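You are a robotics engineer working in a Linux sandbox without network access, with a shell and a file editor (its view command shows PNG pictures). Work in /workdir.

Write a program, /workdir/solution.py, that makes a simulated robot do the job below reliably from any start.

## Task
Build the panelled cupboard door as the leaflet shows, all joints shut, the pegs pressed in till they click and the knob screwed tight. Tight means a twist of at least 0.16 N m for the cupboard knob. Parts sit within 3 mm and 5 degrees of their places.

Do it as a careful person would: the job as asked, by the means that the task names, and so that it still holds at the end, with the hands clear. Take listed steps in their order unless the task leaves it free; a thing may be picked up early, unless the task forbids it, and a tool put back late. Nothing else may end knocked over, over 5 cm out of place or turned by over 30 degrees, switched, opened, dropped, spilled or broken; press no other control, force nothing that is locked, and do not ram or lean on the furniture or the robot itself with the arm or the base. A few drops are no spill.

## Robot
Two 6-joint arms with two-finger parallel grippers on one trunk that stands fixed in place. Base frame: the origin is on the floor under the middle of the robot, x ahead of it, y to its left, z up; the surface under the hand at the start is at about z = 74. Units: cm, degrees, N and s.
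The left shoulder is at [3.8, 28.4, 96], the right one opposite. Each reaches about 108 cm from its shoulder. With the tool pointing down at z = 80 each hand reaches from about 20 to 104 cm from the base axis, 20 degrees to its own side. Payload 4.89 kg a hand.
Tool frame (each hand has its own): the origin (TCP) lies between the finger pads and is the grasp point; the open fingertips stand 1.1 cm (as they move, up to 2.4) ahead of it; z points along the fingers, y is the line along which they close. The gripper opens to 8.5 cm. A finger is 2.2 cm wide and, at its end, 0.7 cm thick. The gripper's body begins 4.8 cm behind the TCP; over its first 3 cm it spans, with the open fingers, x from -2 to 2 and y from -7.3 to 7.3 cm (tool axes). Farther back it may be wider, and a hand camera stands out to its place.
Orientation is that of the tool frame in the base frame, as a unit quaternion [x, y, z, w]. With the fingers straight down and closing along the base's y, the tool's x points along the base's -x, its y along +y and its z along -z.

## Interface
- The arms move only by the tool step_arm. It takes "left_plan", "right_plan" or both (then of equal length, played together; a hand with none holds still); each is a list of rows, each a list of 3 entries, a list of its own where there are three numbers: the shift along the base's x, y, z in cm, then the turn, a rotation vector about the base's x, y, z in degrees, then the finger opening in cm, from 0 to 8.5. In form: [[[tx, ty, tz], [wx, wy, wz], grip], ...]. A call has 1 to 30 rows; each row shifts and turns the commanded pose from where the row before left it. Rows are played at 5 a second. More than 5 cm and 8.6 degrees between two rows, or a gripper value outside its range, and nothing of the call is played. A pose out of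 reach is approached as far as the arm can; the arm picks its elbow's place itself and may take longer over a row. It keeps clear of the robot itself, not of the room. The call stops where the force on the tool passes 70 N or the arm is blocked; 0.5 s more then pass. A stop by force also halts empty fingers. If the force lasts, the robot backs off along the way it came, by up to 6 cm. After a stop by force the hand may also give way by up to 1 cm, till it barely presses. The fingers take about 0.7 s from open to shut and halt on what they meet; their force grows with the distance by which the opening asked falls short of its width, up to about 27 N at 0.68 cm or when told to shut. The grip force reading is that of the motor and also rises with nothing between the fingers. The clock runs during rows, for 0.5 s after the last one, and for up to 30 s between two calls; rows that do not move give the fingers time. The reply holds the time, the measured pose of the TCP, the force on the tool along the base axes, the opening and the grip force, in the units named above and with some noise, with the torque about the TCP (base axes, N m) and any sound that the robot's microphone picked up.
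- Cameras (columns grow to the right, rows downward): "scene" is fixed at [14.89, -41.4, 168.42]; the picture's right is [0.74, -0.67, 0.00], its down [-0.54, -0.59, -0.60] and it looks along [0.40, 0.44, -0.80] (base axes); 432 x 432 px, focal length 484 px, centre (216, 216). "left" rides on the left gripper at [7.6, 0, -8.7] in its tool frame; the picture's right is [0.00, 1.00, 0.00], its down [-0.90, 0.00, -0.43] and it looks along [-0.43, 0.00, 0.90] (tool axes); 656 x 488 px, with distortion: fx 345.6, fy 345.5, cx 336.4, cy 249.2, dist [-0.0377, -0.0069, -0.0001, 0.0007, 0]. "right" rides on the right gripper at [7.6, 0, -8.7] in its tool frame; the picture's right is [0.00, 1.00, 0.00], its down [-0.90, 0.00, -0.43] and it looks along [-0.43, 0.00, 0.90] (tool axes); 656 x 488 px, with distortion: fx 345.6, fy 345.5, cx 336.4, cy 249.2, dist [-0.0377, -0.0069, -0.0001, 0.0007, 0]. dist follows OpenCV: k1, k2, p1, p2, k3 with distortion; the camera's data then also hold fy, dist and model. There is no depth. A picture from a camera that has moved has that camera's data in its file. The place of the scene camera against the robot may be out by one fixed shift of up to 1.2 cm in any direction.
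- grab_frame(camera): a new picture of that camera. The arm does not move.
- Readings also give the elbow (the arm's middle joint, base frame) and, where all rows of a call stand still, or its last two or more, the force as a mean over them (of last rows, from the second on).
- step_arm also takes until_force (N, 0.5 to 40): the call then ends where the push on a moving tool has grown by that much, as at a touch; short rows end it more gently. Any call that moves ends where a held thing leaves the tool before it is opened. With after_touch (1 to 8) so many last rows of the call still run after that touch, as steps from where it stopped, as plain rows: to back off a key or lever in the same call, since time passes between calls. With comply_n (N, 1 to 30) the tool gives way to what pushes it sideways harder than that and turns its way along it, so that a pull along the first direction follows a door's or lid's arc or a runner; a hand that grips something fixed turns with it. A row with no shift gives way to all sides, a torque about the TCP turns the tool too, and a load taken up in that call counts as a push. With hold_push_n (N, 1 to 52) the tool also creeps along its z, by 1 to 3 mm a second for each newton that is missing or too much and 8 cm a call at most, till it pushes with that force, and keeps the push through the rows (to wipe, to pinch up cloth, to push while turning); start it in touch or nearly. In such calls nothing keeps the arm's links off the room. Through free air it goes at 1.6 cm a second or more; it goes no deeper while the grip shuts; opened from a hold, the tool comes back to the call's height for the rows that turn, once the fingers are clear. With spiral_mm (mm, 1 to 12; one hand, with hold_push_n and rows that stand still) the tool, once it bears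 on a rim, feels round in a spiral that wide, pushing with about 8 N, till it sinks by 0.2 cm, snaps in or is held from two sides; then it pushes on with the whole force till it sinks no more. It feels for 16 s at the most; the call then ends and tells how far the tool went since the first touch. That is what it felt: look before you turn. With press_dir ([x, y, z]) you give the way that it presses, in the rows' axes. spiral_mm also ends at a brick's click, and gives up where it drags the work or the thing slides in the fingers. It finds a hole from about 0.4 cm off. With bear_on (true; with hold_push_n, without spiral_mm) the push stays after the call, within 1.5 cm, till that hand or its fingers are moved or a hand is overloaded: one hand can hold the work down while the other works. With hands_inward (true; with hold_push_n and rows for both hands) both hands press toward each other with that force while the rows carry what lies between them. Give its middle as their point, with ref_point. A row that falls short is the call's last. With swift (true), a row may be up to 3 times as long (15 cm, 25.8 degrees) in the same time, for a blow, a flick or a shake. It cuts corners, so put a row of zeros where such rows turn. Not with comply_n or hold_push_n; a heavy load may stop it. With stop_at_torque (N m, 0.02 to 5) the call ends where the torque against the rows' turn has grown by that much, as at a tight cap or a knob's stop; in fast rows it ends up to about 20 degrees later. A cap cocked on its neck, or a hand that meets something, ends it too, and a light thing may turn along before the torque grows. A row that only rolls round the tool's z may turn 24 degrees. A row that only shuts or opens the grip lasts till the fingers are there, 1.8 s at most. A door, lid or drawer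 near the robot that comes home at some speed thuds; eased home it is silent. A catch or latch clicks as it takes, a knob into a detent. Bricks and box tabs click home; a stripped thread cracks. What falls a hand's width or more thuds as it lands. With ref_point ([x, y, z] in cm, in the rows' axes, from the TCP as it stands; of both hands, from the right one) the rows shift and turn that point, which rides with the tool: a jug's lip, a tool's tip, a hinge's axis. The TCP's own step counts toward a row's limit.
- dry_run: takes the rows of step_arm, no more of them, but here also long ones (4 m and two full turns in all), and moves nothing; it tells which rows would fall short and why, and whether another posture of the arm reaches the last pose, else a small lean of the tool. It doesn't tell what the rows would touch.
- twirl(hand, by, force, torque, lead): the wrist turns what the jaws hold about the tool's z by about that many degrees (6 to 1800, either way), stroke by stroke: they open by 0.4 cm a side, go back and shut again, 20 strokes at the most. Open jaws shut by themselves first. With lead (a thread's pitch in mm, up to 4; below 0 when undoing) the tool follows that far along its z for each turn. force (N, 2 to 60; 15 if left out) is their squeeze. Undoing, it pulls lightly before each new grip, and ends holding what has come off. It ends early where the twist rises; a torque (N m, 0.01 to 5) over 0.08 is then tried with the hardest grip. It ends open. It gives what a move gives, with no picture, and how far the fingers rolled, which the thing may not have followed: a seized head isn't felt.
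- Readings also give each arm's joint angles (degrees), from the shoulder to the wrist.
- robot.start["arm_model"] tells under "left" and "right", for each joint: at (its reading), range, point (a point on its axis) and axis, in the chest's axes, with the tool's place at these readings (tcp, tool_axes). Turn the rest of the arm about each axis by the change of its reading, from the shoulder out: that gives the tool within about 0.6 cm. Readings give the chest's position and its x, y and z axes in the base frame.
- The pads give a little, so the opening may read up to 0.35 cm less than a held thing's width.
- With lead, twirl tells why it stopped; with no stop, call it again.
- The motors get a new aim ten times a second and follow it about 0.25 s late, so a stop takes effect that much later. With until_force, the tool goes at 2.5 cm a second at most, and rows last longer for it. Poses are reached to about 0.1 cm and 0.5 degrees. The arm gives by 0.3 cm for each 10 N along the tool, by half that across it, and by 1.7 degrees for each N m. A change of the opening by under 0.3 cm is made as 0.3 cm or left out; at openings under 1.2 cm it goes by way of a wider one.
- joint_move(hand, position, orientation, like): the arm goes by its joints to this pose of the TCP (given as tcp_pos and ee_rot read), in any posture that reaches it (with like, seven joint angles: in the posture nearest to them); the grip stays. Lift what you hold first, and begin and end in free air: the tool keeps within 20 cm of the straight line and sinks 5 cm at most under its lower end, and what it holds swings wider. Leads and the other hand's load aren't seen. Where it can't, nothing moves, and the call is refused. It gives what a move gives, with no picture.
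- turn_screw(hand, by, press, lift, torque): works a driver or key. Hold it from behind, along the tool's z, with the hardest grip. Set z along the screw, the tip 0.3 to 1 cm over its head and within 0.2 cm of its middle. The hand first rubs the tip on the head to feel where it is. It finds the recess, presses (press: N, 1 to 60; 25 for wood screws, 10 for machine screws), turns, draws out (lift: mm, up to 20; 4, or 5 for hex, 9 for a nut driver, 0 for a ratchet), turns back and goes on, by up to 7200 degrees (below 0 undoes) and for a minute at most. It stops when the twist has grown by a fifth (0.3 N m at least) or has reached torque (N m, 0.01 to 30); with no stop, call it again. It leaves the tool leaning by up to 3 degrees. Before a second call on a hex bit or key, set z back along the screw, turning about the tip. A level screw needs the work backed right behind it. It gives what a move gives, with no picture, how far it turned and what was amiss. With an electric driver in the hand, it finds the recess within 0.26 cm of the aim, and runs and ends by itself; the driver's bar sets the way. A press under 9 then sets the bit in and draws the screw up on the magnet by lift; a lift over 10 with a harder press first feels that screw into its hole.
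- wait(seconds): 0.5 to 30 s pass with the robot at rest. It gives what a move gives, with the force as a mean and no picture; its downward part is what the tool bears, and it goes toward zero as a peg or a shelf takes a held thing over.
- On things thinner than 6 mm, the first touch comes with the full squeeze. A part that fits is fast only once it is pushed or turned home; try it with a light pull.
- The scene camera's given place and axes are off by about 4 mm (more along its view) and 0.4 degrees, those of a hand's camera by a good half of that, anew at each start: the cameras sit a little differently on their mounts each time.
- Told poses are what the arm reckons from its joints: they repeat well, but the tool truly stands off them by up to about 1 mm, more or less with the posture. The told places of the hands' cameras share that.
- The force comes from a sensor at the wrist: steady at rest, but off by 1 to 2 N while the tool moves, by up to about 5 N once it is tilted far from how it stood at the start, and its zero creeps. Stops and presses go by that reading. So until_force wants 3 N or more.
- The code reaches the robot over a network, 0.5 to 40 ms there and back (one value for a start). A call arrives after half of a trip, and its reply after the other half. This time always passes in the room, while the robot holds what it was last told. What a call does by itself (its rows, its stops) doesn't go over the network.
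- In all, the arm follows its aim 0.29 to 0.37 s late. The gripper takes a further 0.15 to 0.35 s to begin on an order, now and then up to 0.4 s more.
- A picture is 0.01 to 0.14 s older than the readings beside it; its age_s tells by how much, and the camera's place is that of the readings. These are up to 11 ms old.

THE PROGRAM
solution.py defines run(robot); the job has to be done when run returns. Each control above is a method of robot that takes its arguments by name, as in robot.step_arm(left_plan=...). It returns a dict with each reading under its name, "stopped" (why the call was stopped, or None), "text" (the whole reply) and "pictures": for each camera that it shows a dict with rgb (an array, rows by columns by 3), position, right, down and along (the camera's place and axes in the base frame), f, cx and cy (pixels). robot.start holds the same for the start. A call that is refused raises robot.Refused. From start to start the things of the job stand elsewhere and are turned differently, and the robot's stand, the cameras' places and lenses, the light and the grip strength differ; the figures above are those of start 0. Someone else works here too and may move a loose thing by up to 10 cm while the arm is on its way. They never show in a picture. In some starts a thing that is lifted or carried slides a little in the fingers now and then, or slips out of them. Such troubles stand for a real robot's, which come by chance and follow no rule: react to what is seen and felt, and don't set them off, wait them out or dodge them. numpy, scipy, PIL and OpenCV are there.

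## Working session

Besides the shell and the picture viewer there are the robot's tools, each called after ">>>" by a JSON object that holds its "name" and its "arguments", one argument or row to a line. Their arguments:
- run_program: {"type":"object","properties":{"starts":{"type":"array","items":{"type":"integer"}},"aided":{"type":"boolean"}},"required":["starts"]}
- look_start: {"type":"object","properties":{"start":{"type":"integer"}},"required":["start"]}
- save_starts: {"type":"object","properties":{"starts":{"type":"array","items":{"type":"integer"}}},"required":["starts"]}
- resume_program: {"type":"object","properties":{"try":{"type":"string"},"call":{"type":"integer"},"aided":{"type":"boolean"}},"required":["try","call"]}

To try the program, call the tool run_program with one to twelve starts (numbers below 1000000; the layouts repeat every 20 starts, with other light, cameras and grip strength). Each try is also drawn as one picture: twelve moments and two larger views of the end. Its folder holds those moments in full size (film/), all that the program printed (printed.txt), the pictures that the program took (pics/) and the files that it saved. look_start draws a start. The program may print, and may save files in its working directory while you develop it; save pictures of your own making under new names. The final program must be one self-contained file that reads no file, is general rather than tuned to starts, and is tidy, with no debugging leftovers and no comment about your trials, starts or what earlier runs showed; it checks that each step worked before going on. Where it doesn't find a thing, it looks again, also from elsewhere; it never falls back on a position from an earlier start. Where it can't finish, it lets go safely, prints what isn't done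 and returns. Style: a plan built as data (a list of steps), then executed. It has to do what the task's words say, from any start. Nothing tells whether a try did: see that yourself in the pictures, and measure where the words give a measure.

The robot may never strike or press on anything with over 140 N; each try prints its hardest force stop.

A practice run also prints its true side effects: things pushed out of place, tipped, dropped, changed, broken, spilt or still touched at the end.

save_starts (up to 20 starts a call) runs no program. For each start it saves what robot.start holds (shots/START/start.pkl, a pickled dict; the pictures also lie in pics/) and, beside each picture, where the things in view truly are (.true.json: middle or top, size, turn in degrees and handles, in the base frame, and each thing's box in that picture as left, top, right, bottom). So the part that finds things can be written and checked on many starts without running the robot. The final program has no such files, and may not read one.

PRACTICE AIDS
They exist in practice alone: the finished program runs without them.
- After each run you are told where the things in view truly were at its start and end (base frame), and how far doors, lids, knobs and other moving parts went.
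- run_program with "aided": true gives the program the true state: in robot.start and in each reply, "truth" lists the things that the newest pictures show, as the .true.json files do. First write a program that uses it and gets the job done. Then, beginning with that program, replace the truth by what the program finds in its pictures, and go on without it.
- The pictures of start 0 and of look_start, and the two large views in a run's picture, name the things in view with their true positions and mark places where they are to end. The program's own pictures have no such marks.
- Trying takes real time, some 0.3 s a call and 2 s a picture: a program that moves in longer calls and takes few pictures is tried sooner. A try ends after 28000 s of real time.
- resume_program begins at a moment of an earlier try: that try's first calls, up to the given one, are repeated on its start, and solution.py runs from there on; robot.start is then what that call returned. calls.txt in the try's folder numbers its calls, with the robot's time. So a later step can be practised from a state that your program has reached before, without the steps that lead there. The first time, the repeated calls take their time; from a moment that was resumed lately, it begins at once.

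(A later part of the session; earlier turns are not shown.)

>>> {"name": "run_program", "arguments": {
  "starts": [0,1,2,3,4,5,6,7,8,9],
  "aided": true
}}

```text
start 0: the program ran to its end; ended at 72 s after 53 calls; force stops 0; side effects: none; picture: runs/014_start0/film.png
truly, at the start (base frame, cm): hinge stile middle [66.2, 3.6, 75.3], turned -44.0 degrees; knob stile middle [77.8, -35.7, 75.9], turned 172.0 degrees; end rail middle [53.2, 44.4, 75.3], turned -160.0 degrees; dark middle rail middle [68.7, 46.4, 75.3], turned 14.0 degrees; end rail middle [60.1, 26.5, 75.3], turned 104.0 degrees; raised panel middle [82.0, 42.6, 75.3], turned -178.0 degrees; raised panel middle [57.3, -20.9, 75.3], turned -111.0 degrees; joint peg middle [71.5, -14.1, 76.9], turned -99.0 degrees; joint peg middle [70.9, -17.6, 76.9], turned -99.0 degrees; joint peg middle [70.3, -21.2, 76.9], turned -99.0 degrees; joint peg middle [75.1, -14.7, 76.9], turned -99.0 degrees; joint peg middle [74.5, -18.2, 76.9], turned -99.0 degrees; joint peg middle [73.9, -21.8, 76.9], turned -99.0 degrees; cupboard knob middle [91.9, -24.3, 75.6], turned -133.0 degrees; joint peg block middle [72.7, -17.9, 75.0], turned -99.0 degrees; door leaflet middle [93.7, 2.4, 87.3], turned -93.0 degrees
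truly, at the end (base frame, cm): hinge stile middle [66.2, 3.6, 75.3], turned -44.0 degrees; knob stile middle [77.8, -35.7, 75.9], turned 172.0 degrees; end rail middle [53.2, 44.4, 75.3], turned -160.0 degrees; dark middle rail middle [68.7, 46.4, 75.3], turned 14.0 degrees; end rail middle [60.1, 26.5, 75.3], turned 104.0 degrees; raised panel middle [82.0, 42.6, 75.3], turned -178.0 degrees; raised panel middle [57.3, -20.9, 75.3], turned -111.0 degrees; joint peg middle [71.5, -14.1, 76.9], turned -99.0 degrees; joint peg middle [70.9, -17.6, 76.9], turned -99.0 degrees; joint peg middle [70.3, -21.2, 76.9], turned -99.0 degrees; joint peg middle [75.1, -14.7, 76.9], turned -99.0 degrees; joint peg middle [74.5, -18.2, 76.9], turned -99.0 degrees; joint peg middle [73.9, -21.8, 76.9], turned -99.0 degrees; cupboard knob middle [91.9, -24.3, 75.6], turned -133.0 degrees

start 1: the program ran to its end; ended at 74 s after 55 calls; force stops 0; side effects: none; picture: runs/014_start1/film.png
truly, at the start (base frame, cm): hinge stile middle [82.0, 13.3, 75.3], turned -97.0 degrees; knob stile middle [84.2, -28.5, 75.9], turned 9.0 degrees; end rail middle [63.6, 32.1, 75.3], turned -135.0 degrees; dark middle rail middle [60.4, 52.5, 75.3], turned 171.0 degrees; end rail middle [77.8, 56.7, 75.3], turned -128.0 degrees; raised panel middle [80.7, 40.9, 75.3], turned 175.0 degrees; raised panel middle [66.5, 14.0, 75.3], turned 52.0 degrees; joint peg middle [64.3, -3.7, 76.9], turned -68.0 degrees; joint peg middle [65.7, -7.1, 76.9], turned -68.0 degrees; joint peg middle [67.1, -10.4, 76.9], turned -68.0 degrees; joint peg middle [67.7, -2.4, 76.9], turned -68.0 degrees; joint peg middle [69.0, -5.7, 76.9], turned -68.0 degrees; joint peg middle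 [70.4, -9.0, 76.9], turned -68.0 degrees; cupboard knob middle [62.1, -22.5, 75.6], turned 146.0 degrees; joint peg block middle [67.4, -6.4, 75.0], turned -68.0 degrees
truly, at the end (base frame, cm): hinge stile middle [82.0, 13.3, 75.3], turned -97.0 degrees; knob stile middle [84.2, -28.5, 75.9], turned 9.0 degrees; end rail middle [63.6, 32.1, 75.3], turned -135.0 degrees; dark middle rail middle [60.4, 52.5, 75.3], turned 171.0 degrees; end rail middle [77.8, 56.7, 75.3], turned -128.0 degrees; raised panel middle [80.7, 40.9, 75.3], turned 175.0 degrees; raised panel middle [66.5, 14.0, 75.3], turned 52.0 degrees; joint peg middle [64.3, -3.7, 76.9], turned -68.0 degrees; joint peg middle [65.7, -7.1, 76.9], turned -68.0 degrees; joint peg middle [67.1, -10.4, 76.9], turned -68.0 degrees; joint peg middle [67.7, -2.4, 76.9], turned -68.0 degrees; joint peg middle [69.0, -5.7, 76.9], turned -68.0 degrees; joint peg middle [70.4, -9.0, 76.9], turned -68.0 degrees; cupboard knob middle [62.1, -22.5, 75.6], turned 146.0 degrees

start 2: the program ran to its end; ended at 70 s after 55 calls; force stops 0; side effects: none; picture: runs/014_start2/film.png
truly, at the start (base frame, cm): hinge stile middle [68.0, -0.1, 75.3], turned -91.0 degrees; knob stile middle [57.0, -43.2, 75.9], turned -178.0 degrees; end rail middle [53.5, 2.8, 75.3], turned 144.0 degrees; dark middle rail middle [46.0, 22.6, 75.3], turned 33.0 degrees; end rail middle [48.7, 43.6, 75.3], turned -104.0 degrees; raised panel middle [80.0, 38.8, 75.3], turned -68.0 degrees; raised panel middle [49.2, -24.0, 75.3], turned -81.0 degrees; joint peg middle [69.0, -22.3, 76.9], turned -113.0 degrees; joint peg middle [67.5, -25.6, 76.9], turned -113.0 degrees; joint peg middle [66.1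, -28.9, 76.9], turned -113.0 degrees; joint peg middle [72.3, -23.7, 76.9], turned -113.0 degrees; joint peg middle [70.9, -27.0, 76.9], turned -113.0 degrees; joint peg middle [69.4, -30.3, 76.9], turned -113.0 degrees; cupboard knob middle [46.2, -9.6, 75.6], turned 9.0 degrees; joint peg block middle [69.2, -26.3, 75.0], turned -113.0 degrees; door leaflet middle [84.6, 3.1, 87.3], turned -90.0 degrees
truly, at the end (base frame, cm): hinge stile middle [68.0, -0.1, 75.3], turned -91.0 degrees; knob stile middle [65.1, -41.2, 75.9], turned -177.0 degrees; end rail middle [53.5, 2.8, 75.3], turned 144.0 degrees; dark middle rail middle [46.0, 22.6, 75.3], turned 33.0 degrees; end rail middle [48.7, 43.6, 75.3], turned -104.0 degrees; raised panel middle [49.2, -24.0, 75.3], turned -81.0 degrees; joint peg middle [69.0, -22.3, 76.9], turned -113.0 degrees; joint peg middle [67.5, -25.6, 76.9], turned -113.0 degrees; joint peg middle [66.1, -28.9, 76.9], turned -113.0 degrees; joint peg middle [72.3, -23.7, 76.9], turned -113.0 degrees; joint peg middle [70.9, -27.0, 76.9], turned -113.0 degrees; joint peg middle [69.4, -30.3, 76.9], turned -113.0 degrees; joint peg block middle [69.2, -26.3, 75.0], turned -113.0 degrees

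start 3: the program ran to its end; ended at 75 s after 55 calls; force stops 0; side effects: none; picture: runs/014_start3/film.png
truly, at the start (base frame, cm): hinge stile middle [77.5, 1.3, 75.3], turned -91.0 degrees; knob stile middle [72.1, -40.8, 75.9], turned 178.0 degrees; end rail middle [57.6, 21.6, 75.3], turned -117.0 degrees; dark middle rail middle [64.7, 36.8, 75.3], turned -100.0 degrees; end rail middle [63.5, 3.8, 75.3], turned 139.0 degrees; raised panel middle [74.4, 23.8, 75.3], turned 90.0 degrees; raised panel middle [64.3, -16.4, 75.3], turned -175.0 degrees; joint peg middle [76.2, -25.2, 76.9], turned -88.0 degrees; joint peg middle [76.3, -28.8, 76.9], turned -88.0 degrees; joint peg middle [76.5, -32.4, 76.9], turned -88.0 degrees; joint peg middle [79.8, -25.0, 76.9], turned -88.0 degrees; joint peg middle [79.9, -28.6, 76.9], turned -88.0 degrees; joint peg middle [80.1, -32.2, 76.9], turned -88.0 degrees; cupboard knob middle [50.8, -26.6, 75.6], turned -130.0 degrees; joint peg block middle [78.1, -28.7, 75.0], turned -88.0 degrees
truly, at the end (base frame, cm): hinge stile middle [77.5, 1.3, 75.3], turned -91.0 degrees; knob stile middle [72.1, -40.8, 75.9], turned 178.0 degrees; end rail middle [57.6, 21.6, 75.3], turned -117.0 degrees; dark middle rail middle [64.7, 36.8, 75.3], turned -100.0 degrees; end rail middle [63.5, 3.8, 75.3], turned 139.0 degrees; raised panel middle [74.4, 23.8, 75.3], turned 90.0 degrees; raised panel middle [64.3, -16.4, 75.3], turned -175.0 degrees; joint peg middle [76.2, -25.2, 76.9], turned -88.0 degrees; joint peg middle [79.8, -25.0, 76.9], turned -88.0 degrees; cupboard knob middle [50.8, -26.6, 75.6], turned -130.0 degrees

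start 4: the program ran to its end; ended at 73 s after 55 calls; force stops 0; side effects: none; picture: runs/014_start4/film.png
truly, at the start (base frame, cm): hinge stile middle [77.8, 9.7, 75.3], turned -91.0 degrees; knob stile middle [71.5, -27.9, 75.9], turned 10.0 degrees; end rail middle [62.5, 15.1, 75.3], turned 71.0 degrees; dark middle rail middle [70.4, 30.6, 75.3], turned 4.0 degrees; end rail middle [59.8, 53.5, 75.3], turned -122.0 degrees; raised panel middle [82.0, 47.5, 75.3], turned -97.0 degrees; raised panel middle [64.4, -1.9, 75.3], turned 78.0 degrees; joint peg middle [68.6, -12.4, 76.9], turned -86.0 degrees; joint peg middle [68.9, -16.0, 76.9], turned -86.0 degrees; joint peg middle [69.2, -19.5, 76.9], turned -86.0 degrees; joint peg middle [72.2, -12.1, 76.9], turned -86.0 degrees; joint peg middle [72.5, -15.7, 76.9], turned -86.0 degrees; joint peg middle [72.7, -19.3, 76.9], turned -86.0 degrees; cupboard knob middle [53.6, -17.3, 75.6], turned 33.0 degrees; joint peg block middle [70.7, -15.8, 75.0], turned -86.0 degrees
truly, at the end (base frame, cm): hinge stile middle [77.8, 9.7, 75.3], turned -91.0 degrees; knob stile middle [71.5, -27.9, 75.9], turned 10.0 degrees; end rail middle [62.5, 15.1, 75.3], turned 71.0 degrees; dark middle rail middle [70.4, 30.6, 75.3], turned 4.0 degrees; end rail middle [59.8, 53.5, 75.3], turned -122.0 degrees; raised panel middle [82.0, 47.5, 75.3], turned -97.0 degrees; raised panel middle [64.4, -1.9, 75.3], turned 78.0 degrees; joint peg middle [68.6, -12.4, 76.9], turned -86.0 degrees; joint peg middle [68.9, -16.0, 76.9], turned -86.0 degrees; joint peg middle [69.2, -19.5, 76.9], turned -86.0 degrees; joint peg middle [72.2, -12.1, 76.9], turned -86.0 degrees; joint peg middle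 [72.5, -15.7, 76.9], turned -86.0 degrees; joint peg middle [72.7, -19.3, 76.9], turned -86.0 degrees; cupboard knob middle [53.6, -17.3, 75.6], turned 33.0 degrees

start 5: the program ran to its end; ended at 74 s after 55 calls; force stops 0; side effects: none; picture: runs/014_start5/film.png
truly, at the start (base frame, cm): hinge stile middle [69.4, -3.0, 75.3], turned -90.0 degrees; knob stile middle [62.3, -44.6, 75.9], turned -174.0 degrees; end rail middle [50.8, 10.2, 75.3], turned 52.0 degrees; dark middle rail middle [55.9, 30.0, 75.3], turned -89.0 degrees; end rail middle [49.7, 38.8, 75.3], turned 74.0 degrees; raised panel middle [54.9, -8.6, 75.3], turned 57.0 degrees; raised panel middle [47.0, -27.6, 75.3], turned 166.0 degrees; joint peg middle [57.3, -29.4, 76.9], turned -55.0 degrees; joint peg middle [59.4, -32.3, 76.9], turned -55.0 degrees; joint peg middle [61.4, -35.3, 76.9], turned -55.0 degrees; joint peg middle [60.3, -27.3, 76.9], turned -55.0 degrees; joint peg middle [62.4, -30.3, 76.9], turned -55.0 degrees; joint peg middle [64.4, -33.2, 76.9], turned -55.0 degrees; cupboard knob middle [75.6, -28.5, 75.6], turned -130.0 degrees; joint peg block middle [60.9, -31.3, 75.0], turned -55.0 degrees; door leaflet middle [83.9, -3.0, 87.3], turned -90.0 degrees
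truly, at the end (base frame, cm): hinge stile middle [69.4, -3.0, 75.3], turned -90.0 degrees; knob stile middle [62.3, -44.6, 75.9], turned -174.0 degrees; end rail middle [50.8, 10.2, 75.3], turned 52.0 degrees; dark middle rail middle [55.9, 30.0, 75.3], turned -89.0 degrees; raised panel middle [54.9, -8.6, 75.3], turned 57.0 degrees; raised panel middle [47.0, -27.6, 75.3], turned 166.0 degrees; joint peg middle [57.3, -29.4, 76.9], turned -55.0 degrees; joint peg middle [59.4, -32.3, 76.9], turned -55.0 degrees; joint peg middle [61.4, -35.3, 76.9], turned -55.0 degrees; joint peg middle [60.3, -27.3, 76.9], turned -55.0 degrees; joint peg middle [62.4, -30.3, 76.9], turned -55.0 degrees; joint peg middle [64.4, -33.2, 76.9], turned -55.0 degrees; cupboard knob middle [75.6, -28.5, 75.6], turned -130.0 degrees; joint peg block middle [60.9, -31.3, 75.0], turned -55.0 degrees

start 6: the program ran to its end; ended at 75 s after 55 calls; force stops 0; side effects: none; picture: runs/014_start6/film.png
truly, at the start (base frame, cm): hinge stile middle [78.4, 8.8, 75.3], turned -92.0 degrees; knob stile middle [70.0, -26.2, 75.9], turned -176.0 degrees; end rail middle [63.0, 24.7, 75.3], turned 171.0 degrees; dark middle rail middle [54.0, 28.8, 75.3], turned -176.0 degrees; end rail middle [58.5, 53.5, 75.3], turned -62.0 degrees; raised panel middle [83.8, 45.9, 75.3], turned 49.0 degrees; raised panel middle [56.7, -1.2, 75.3], turned 149.0 degrees; joint peg middle [73.4, -11.2, 76.9], turned -92.0 degrees; joint peg middle [73.3, -14.8, 76.9], turned -92.0 degrees; joint peg middle [73.2, -18.4, 76.9], turned -92.0 degrees; joint peg middle [77.0, -11.3, 76.9], turned -92.0 degrees; joint peg middle [76.9, -14.9, 76.9], turned -92.0 degrees; joint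 peg middle [76.8, -18.5, 76.9], turned -92.0 degrees; cupboard knob middle [64.5, 12.5, 75.6], turned -179.0 degrees; joint peg block middle [75.1, -14.9, 75.0], turned -92.0 degrees; door leaflet middle [94.3, 13.3, 87.3], turned -88.0 degrees
truly, at the end (base frame, cm): hinge stile middle [78.4, 8.8, 75.3], turned -92.0 degrees; knob stile middle [70.0, -26.2, 75.9], turned -176.0 degrees; end rail middle [63.0, 24.7, 75.3], turned 171.0 degrees; dark middle rail middle [54.0, 28.8, 75.3], turned -176.0 degrees; end rail middle [58.5, 53.5, 75.3], turned -62.0 degrees; raised panel middle [83.8, 45.9, 75.3], turned 49.0 degrees; raised panel middle [56.7, -1.2, 75.3], turned 149.0 degrees; joint peg middle [73.4, -11.2, 76.9], turned -92.0 degrees; joint peg middle [73.3, -14.8, 76.9], turned -92.0 degrees; joint peg middle [73.2, -18.4, 76.9], turned -92.0 degrees; joint peg middle [77.0, -11.3, 76.9], turned -92.0 degrees; joint peg middle [76.9, -14.9, 76.9], turned -92.0 degrees; joint peg middle [76.8, -18.5, 76.9], turned -92.0 degrees; cupboard knob middle [64.5, 12.5, 75.6], turned -179.0 degrees

start 7: the program ran to its end; ended at 68 s after 53 calls; force stops 0; side effects: none; picture: runs/014_start7/film.png
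truly, at the start (base frame, cm): hinge stile middle [82.1, 4.9, 75.3], turned -91.0 degrees; knob stile middle [71.3, -42.8, 75.9], turned -176.0 degrees; end rail middle [73.9, 36.5, 75.3], turned -83.0 degrees; dark middle rail middle [65.9, 26.6, 75.3], turned 68.0 degrees; end rail middle [67.3, 9.1, 75.3], turned 51.0 degrees; raised panel middle [93.9, 40.4, 75.3], turned 175.0 degrees; raised panel middle [66.0, -27.9, 75.3], turned -15.0 degrees; joint peg middle [79.3, -16.3, 76.9], turned -84.0 degrees; joint peg middle [79.7, -19.9, 76.9], turned -84.0 degrees; joint peg middle [80.1, -23.5, 76.9], turned -84.0 degrees; joint peg middle [82.9, -15.9, 76.9], turned -84.0 degrees; joint peg middle [83.3, -19.5, 76.9], turned -84.0 degrees; joint peg middle [83.6, -23.1, 76.9], turned -84.0 degrees; cupboard knob middle [71.2, -2.4, 75.6], turned 166.0 degrees; joint peg block middle [81.5, -19.7, 75.0], turned -84.0 degrees
truly, at the end (base frame, cm): hinge stile middle [82.1, 4.9, 75.3], turned -91.0 degrees; knob stile middle [71.3, -42.8, 75.9], turned -176.0 degrees; end rail middle [73.9, 36.5, 75.3], turned -83.0 degrees; dark middle rail middle [63.2, 19.1, 75.3], turned 71.0 degrees; end rail middle [67.3, 9.1, 75.3], turned 51.0 degrees; raised panel middle [93.9, 40.4, 75.3], turned 175.0 degrees; raised panel middle [66.0, -27.9, 75.3], turned -15.0 degrees; joint peg middle [79.3, -16.3, 76.9], turned -84.0 degrees; joint peg middle [79.7, -19.9, 76.9], turned -84.0 degrees; joint peg middle [82.9, -15.9, 76.9], turned -84.0 degrees; joint peg middle [83.3, -19.5, 76.9], turned -84.0 degrees; cupboard knob middle [71.2, -2.4, 75.6], turned 166.0 degrees

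start 8: the program ran to its end; ended at 71 s after 55 calls; force stops 0; side effects: none; picture: runs/014_start8/film.png
truly, at the start (base frame, cm): hinge stile middle [58.6, 3.3, 75.3], turned -178.0 degrees; knob stile middle [59.6, -42.1, 75.9], turned 175.0 degrees; end rail middle [55.0, 17.5, 75.3], turned -143.0 degrees; dark middle rail middle [55.1, 30.6, 75.3], turned 85.0 degrees; end rail middle [58.9, 45.9, 75.3], turned 116.0 degrees; raised panel middle [82.2, 35.0, 75.3], turned -45.0 degrees; raised panel middle [54.0, -28.7, 75.3], turned 88.0 degrees; joint peg middle [71.9, -22.4, 76.9], turned -115.0 degrees; joint peg middle [70.4, -25.7, 76.9], turned -115.0 degrees; joint peg middle [68.9, -29.0, 76.9], turned -115.0 degrees; joint peg middle [75.1, -23.9, 76.9], turned -115.0 degrees; joint peg middle [73.6, -27.2, 76.9], turned -115.0 degrees; joint peg middle [72.2, -30.5, 76.9], turned -115.0 degrees; cupboard knob middle [49.8, -11.0, 75.6], turned -148.0 degrees; joint peg block middle [72.0, -26.5, 75.0], turned -115.0 degrees; door leaflet middle [88.9, 2.0, 87.3], turned -90.0 degrees
truly, at the end (base frame, cm): hinge stile middle [58.6, 3.3, 75.3], turned -178.0 degrees; knob stile middle [59.6, -42.1, 75.9], turned 175.0 degrees; end rail middle [55.0, 17.5, 75.3], turned -143.0 degrees; dark middle rail middle [55.1, 30.6, 75.3], turned 85.0 degrees; end rail middle [58.9, 45.9, 75.3], turned 116.0 degrees; raised panel middle [82.2, 35.0, 75.3], turned -45.0 degrees; raised panel middle [54.0, -28.7, 75.3], turned 88.0 degrees; joint peg middle [71.9, -22.4, 76.9], turned -115.0 degrees; joint peg middle [70.4, -25.7, 76.9], turned -115.0 degrees; joint peg middle [68.9, -29.0, 76.9], turned -115.0 degrees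; joint peg middle [75.1, -23.9, 76.9], turned -115.0 degrees; joint peg middle [73.6, -27.2, 76.9], turned -115.0 degrees; joint peg middle [72.2, -30.5, 76.9], turned -115.0 degrees; cupboard knob middle [49.8, -11.0, 75.6], turned -148.0 degrees; joint peg block middle [72.0, -26.5, 75.0], turned -115.0 degrees

start 9: the program ran to its end; ended at 70 s after 55 calls; force stops 0; side effects: none; picture: runs/014_start9/film.png
truly, at the start (base frame, cm): hinge stile middle [83.9, 6.4, 75.3], turned -90.0 degrees; knob stile middle [82.5, -35.0, 75.9], turned -166.0 degrees; end rail middle [64.8, 16.0, 75.3], turned 95.0 degrees; dark middle rail middle [67.4, 26.9, 75.3], turned 101.0 degrees; end rail middle [64.1, 36.5, 75.3], turned -92.0 degrees; raised panel middle [83.2, 40.5, 75.3], turned -56.0 degrees; raised panel middle [63.0, -7.1, 75.3], turned 74.0 degrees; joint peg middle [75.3, -13.3, 76.9], turned -91.0 degrees; joint peg middle [75.2, -16.9, 76.9], turned -91.0 degrees; joint peg middle [75.2, -20.5, 76.9], turned -91.0 degrees; joint peg middle [78.9, -13.4, 76.9], turned -91.0 degrees; joint peg middle [78.8, -17.0, 76.9], turned -91.0 degrees; joint peg middle [78.8, -20.6, 76.9], turned -91.0 degrees; cupboard knob middle [74.4, -4.3, 75.6], turned 1.0 degrees; joint peg block middle [77.0, -17.0, 75.0], turned -91.0 degrees
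truly, at the end (base frame, cm): hinge stile middle [83.9, 6.4, 75.3], turned -90.0 degrees; knob stile middle [82.5, -35.0, 75.9], turned -166.0 degrees; end rail middle [64.8, 16.0, 75.3], turned 95.0 degrees; dark middle rail middle [67.4, 26.9, 75.3], turned 101.0 degrees; end rail middle [64.1, 36.5, 75.3], turned -92.0 degrees; raised panel middle [83.2, 40.5, 75.3], turned -56.0 degrees; raised panel middle [63.0, -7.1, 75.3], turned 74.0 degrees; joint peg middle [75.3, -13.3, 76.9], turned -91.0 degrees; joint peg middle [75.2, -16.9, 76.9], turned -91.0 degrees; joint peg middle [75.2, -20.5, 76.9], turned -91.0 degrees; joint peg middle [78.9, -13.4, 76.9], turned -91.0 degrees; joint peg middle [78.8, -17.0, 76.9], turned -91.0 degrees; joint peg middle [78.8, -20.6, 76.9], turned -91.0 degrees; cupboard knob middle [74.4, -4.3, 75.6], turned 1.0 degrees
```

```bash
cd /workdir && ls && cat solution.py && ls runs runs/014_start0
```

```text
dev
pics
runs
shots
solution.py
start0
view
import numpy as np, cv2, json, pickle
from scipy.spatial.transform import Rotation as Rot
DOWN=Rot.from_quat([0,1,0,0])
def ori(yaw=0,pitch=0):
    # yaw about base z, pitch>0 points the fingers forward (before yaw)
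    return Rot.from_euler('z',yaw,degrees=True)*Rot.from_euler('y',-pitch,degrees=True)*DOWN
class R:
    def __init__(s,robot):
        s.r=robot; s.last=robot.start; s.grip={'left':8.5,'right':8.5}; s.n=0; s.cut=60
    def pos(s,h): return np.array(s.last[h+'_tcp_pos'],float)
    def rot(s,h): return Rot.from_quat(s.last[h+'_ee_rot'])
    def rows(s,h,p,q,g=None,step=4.5,ang=8):
        g=s.grip[h] if g is None else g; s.grip[h]=g
        d=np.array(p,float)-s.pos(h); w=np.zeros(3) if q is None else (q*s.rot(h).inv()).as_rotvec(degrees=True)
        n=int(max(1,np.ceil(np.linalg.norm(d)/step),np.ceil(np.linalg.norm(w)/ang)))
        return [[list(map(float,d/n)),list(map(float,w/n)),float(g)]]*n
    def go(s,h,p,q=None,g=None,step=4.5,ang=8,**k):
        rows=s.rows(h,p,q,g,step,ang)
        for i in range(0,len(rows),30):
            s.last=s.r.step_arm(**{h+'_plan':rows[i:i+30]},**k)
            if s.last['stopped']: print('STOP',s.last['stopped']); break
        return s.last
    def snap(s,h,name):
        r=s.r.grab_frame(camera=h); p=r['pictures'][h]
        cv2.imwrite(f'{name}.png',p['rgb'][:,:,::-1]); json.dump({k:(v.tolist() if hasattr(v,'tolist') else v) for k,v in p.items() if k!='rgb'},open(name+'.json','w'))
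        return p
    def lookat(s,h,target,dist,yaw,pitch):
        q=ori(yaw,pitch); along=q.apply([-.43,0,.903]); cam=np.array(target)-along*dist
        return cam-q.apply([7.6,0,-8.7]),q
    def show(s,h,tag=''):
        o=s.last; std={'stopped','text','clock','truth','pictures','chest position','chest axes','stops so far','arm_model'}
        extra={k:v for k,v in o.items() if k not in std and not k.startswith(('left_','right_','stopped')) and 'joints allow' not in k}
        q=(s.rot(h)*DOWN.inv()).as_euler('xyz',degrees=True).round(1)
        print(f"{tag:10s} t{o['clock']} p{o[h+'_tcp_pos']} r{q.tolist()} F{o[h+'_contact_force']} M{o[h+'_moment']} g{o[h+'_opening']}/{o[h+'_grasp_force']}",(o['stopped'] or '')[:s.cut],extra or '')
    def step(s,h,d=(0,0,0),w=(0,0,0),g=None,n=1,tag=None,**k):
        g=s.grip[h] if g is None else g; s.grip[h]=g
        s.last=s.r.step_arm(**{h+'_plan':[[[float(x)/n for x in d],[float(x)/n for x in w],float(g)]]*n},**k)
        if tag: s.show(h,tag)
        return s.last
    def truth(s,names=None,cam='scene'):
        T=s.r.grab_frame(camera=cam)['truth']
        for t in T:
            if names is None or any(n in t['name'] for n in names): print('    ',t['name'],t['centre'],t['yaw'],t['tilt'])
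        return T
def tip(g): return 2.4-(5.69-np.sqrt(5.715**2-(g/2-.52)**2))*.956
_log=open('log.txt','w')
def print(*a):
    _log.write(' '.join(str(x) for x in a)+'\n'); _log.flush()
def heading(h,p,q):
    s=1 if h=='left' else -1; z=q.apply([0,0,1]); rel=np.array(p)-24.2*z-[6,42*s,96]; rho=np.hypot(*rel[:2])
    psi=np.arctan2(rel[1],rel[0])+s*np.arcsin(13.4/rho); f=np.array([np.cos(psi),np.sin(psi),0]); a=np.cross(z,[-f[1],f[0],0]); a/=np.linalg.norm(a); w=rel-10*a
    return np.degrees(psi),np.hypot(w@f,w[2])
def run(robot):
    r=R(robot); T={}
    def both(pl,pr,ql,qr):
        a=r.rows('left',pl,ql); b=r.rows('right',pr,qr); n=max(len(a),len(b))
        f=lambda a:[[list(np.array(a[0][0])*len(a)/n),list(np.array(a[0][1])*len(a)/n),8.5]]*n
        r.last=robot.step_arm(left_plan=f(a),right_plan=f(b))
        print(r.last['stopped'],r.last['left_tcp_pos'],r.last['right_tcp_pos'])
    i=0
    for x,z,pt,yl,yr in [(56,114,-10,46,-8),(56,114,-10,14,-38),(74,112,0,14,-38),(74,112,0,46,-8)]:
        both([x,yl,z],[x,yr,z],ori(0,pt),ori(0,pt))
        r.snap('left',f'sv{i}_left'); r.snap('right',f'sv{i}_right'); i+=1
        for t in r.last['truth']: T[(t['name'],tuple(t['centre']))]=t
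    T=list(T.values()); json.dump(T,open('truth.json','w'))
    both([50,52,104],[50,-52,104],ori(),ori())
    for h,s in (('left',1),('right',-1)):
        yaw=[0]
        def to(p,y,g=None):
            if abs(y-yaw[0])>150: r.go(h,(r.pos(h)+p)/2,ori((y+yaw[0])/2),g)
            r.go(h,p,ori(y),g); yaw[0]=y
        t=min((t for t in T if 'rail' in t['name'] or 'stile' in t['name'] or 'panel' in t['name']),key=lambda t:np.hypot(t['centre'][0]-62,t['centre'][1]-s*32))
        c=t['centre']; psi=heading(h,[c[0],c[1],90],ori())[0]; print(t['name'],c,psi)
        for k,(z,y) in enumerate([(92,45),(92,135),(83,135),(83,45),(83,-45),(83,-135),(92,-135),(92,-45)]):
            to(np.array([c[0],c[1],z]),psi+y); r.snap(h,f'cal{k}_{h}')
        to(np.array([c[0],c[1],92]),0)
        for t in T:
            c=t['centre']
            if (h=='right' and t['name'] in('cupboard knob','joint peg block') and c[0]<80) or (h=='left' and t['name']=='hinge stile'):
                p=np.array([c[0]-5,c[1],88.])
                if heading(h,p,ori())[1]<80: to(p,0); r.snap(h,t['name'].split()[-1]+'_'+h)
        to(np.array([50,52*s,104]),0)
runs:
002_start1
003_start0
004_start0
005_start0
006_start0
007_start0
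008_start0
009_start0
010_start0
011_start0
012_start0
013_start0
014_start0
014_start1
014_start2
014_start3
014_start4
014_start5
014_start6
014_start7
014_start8
014_start9

runs/014_start0:
block_right.json
block_right.png
cal0_left.json
cal0_left.png
cal0_right.json
cal0_right.png
cal1_left.json
cal1_left.png
cal1_right.json
cal1_right.png
cal2_left.json
cal2_left.png
cal2_right.json
cal2_right.png
cal3_left.json
cal3_left.png
cal3_right.json
cal3_right.png
cal4_left.json
cal4_left.png
cal4_right.json
cal4_right.png
cal5_left.json
cal5_left.png
cal5_right.json
cal5_right.png
cal6_left.json
cal6_left.png
cal6_right.json
cal6_right.png
cal7_left.json
cal7_left.png
cal7_right.json
cal7_right.png
calls.txt
film
film.png
log.txt
pics
printed.txt
solution.py
stile_left.json
stile_left.png
sv0_left.json
sv0_left.png
sv0_right.json
sv0_right.png
sv1_left.json
sv1_left.png
sv1_right.json
sv1_right.png
sv2_left.json
sv2_left.png
sv2_right.json
sv2_right.png
sv3_left.json
sv3_left.png
sv3_right.json
sv3_right.png
truth.json
```

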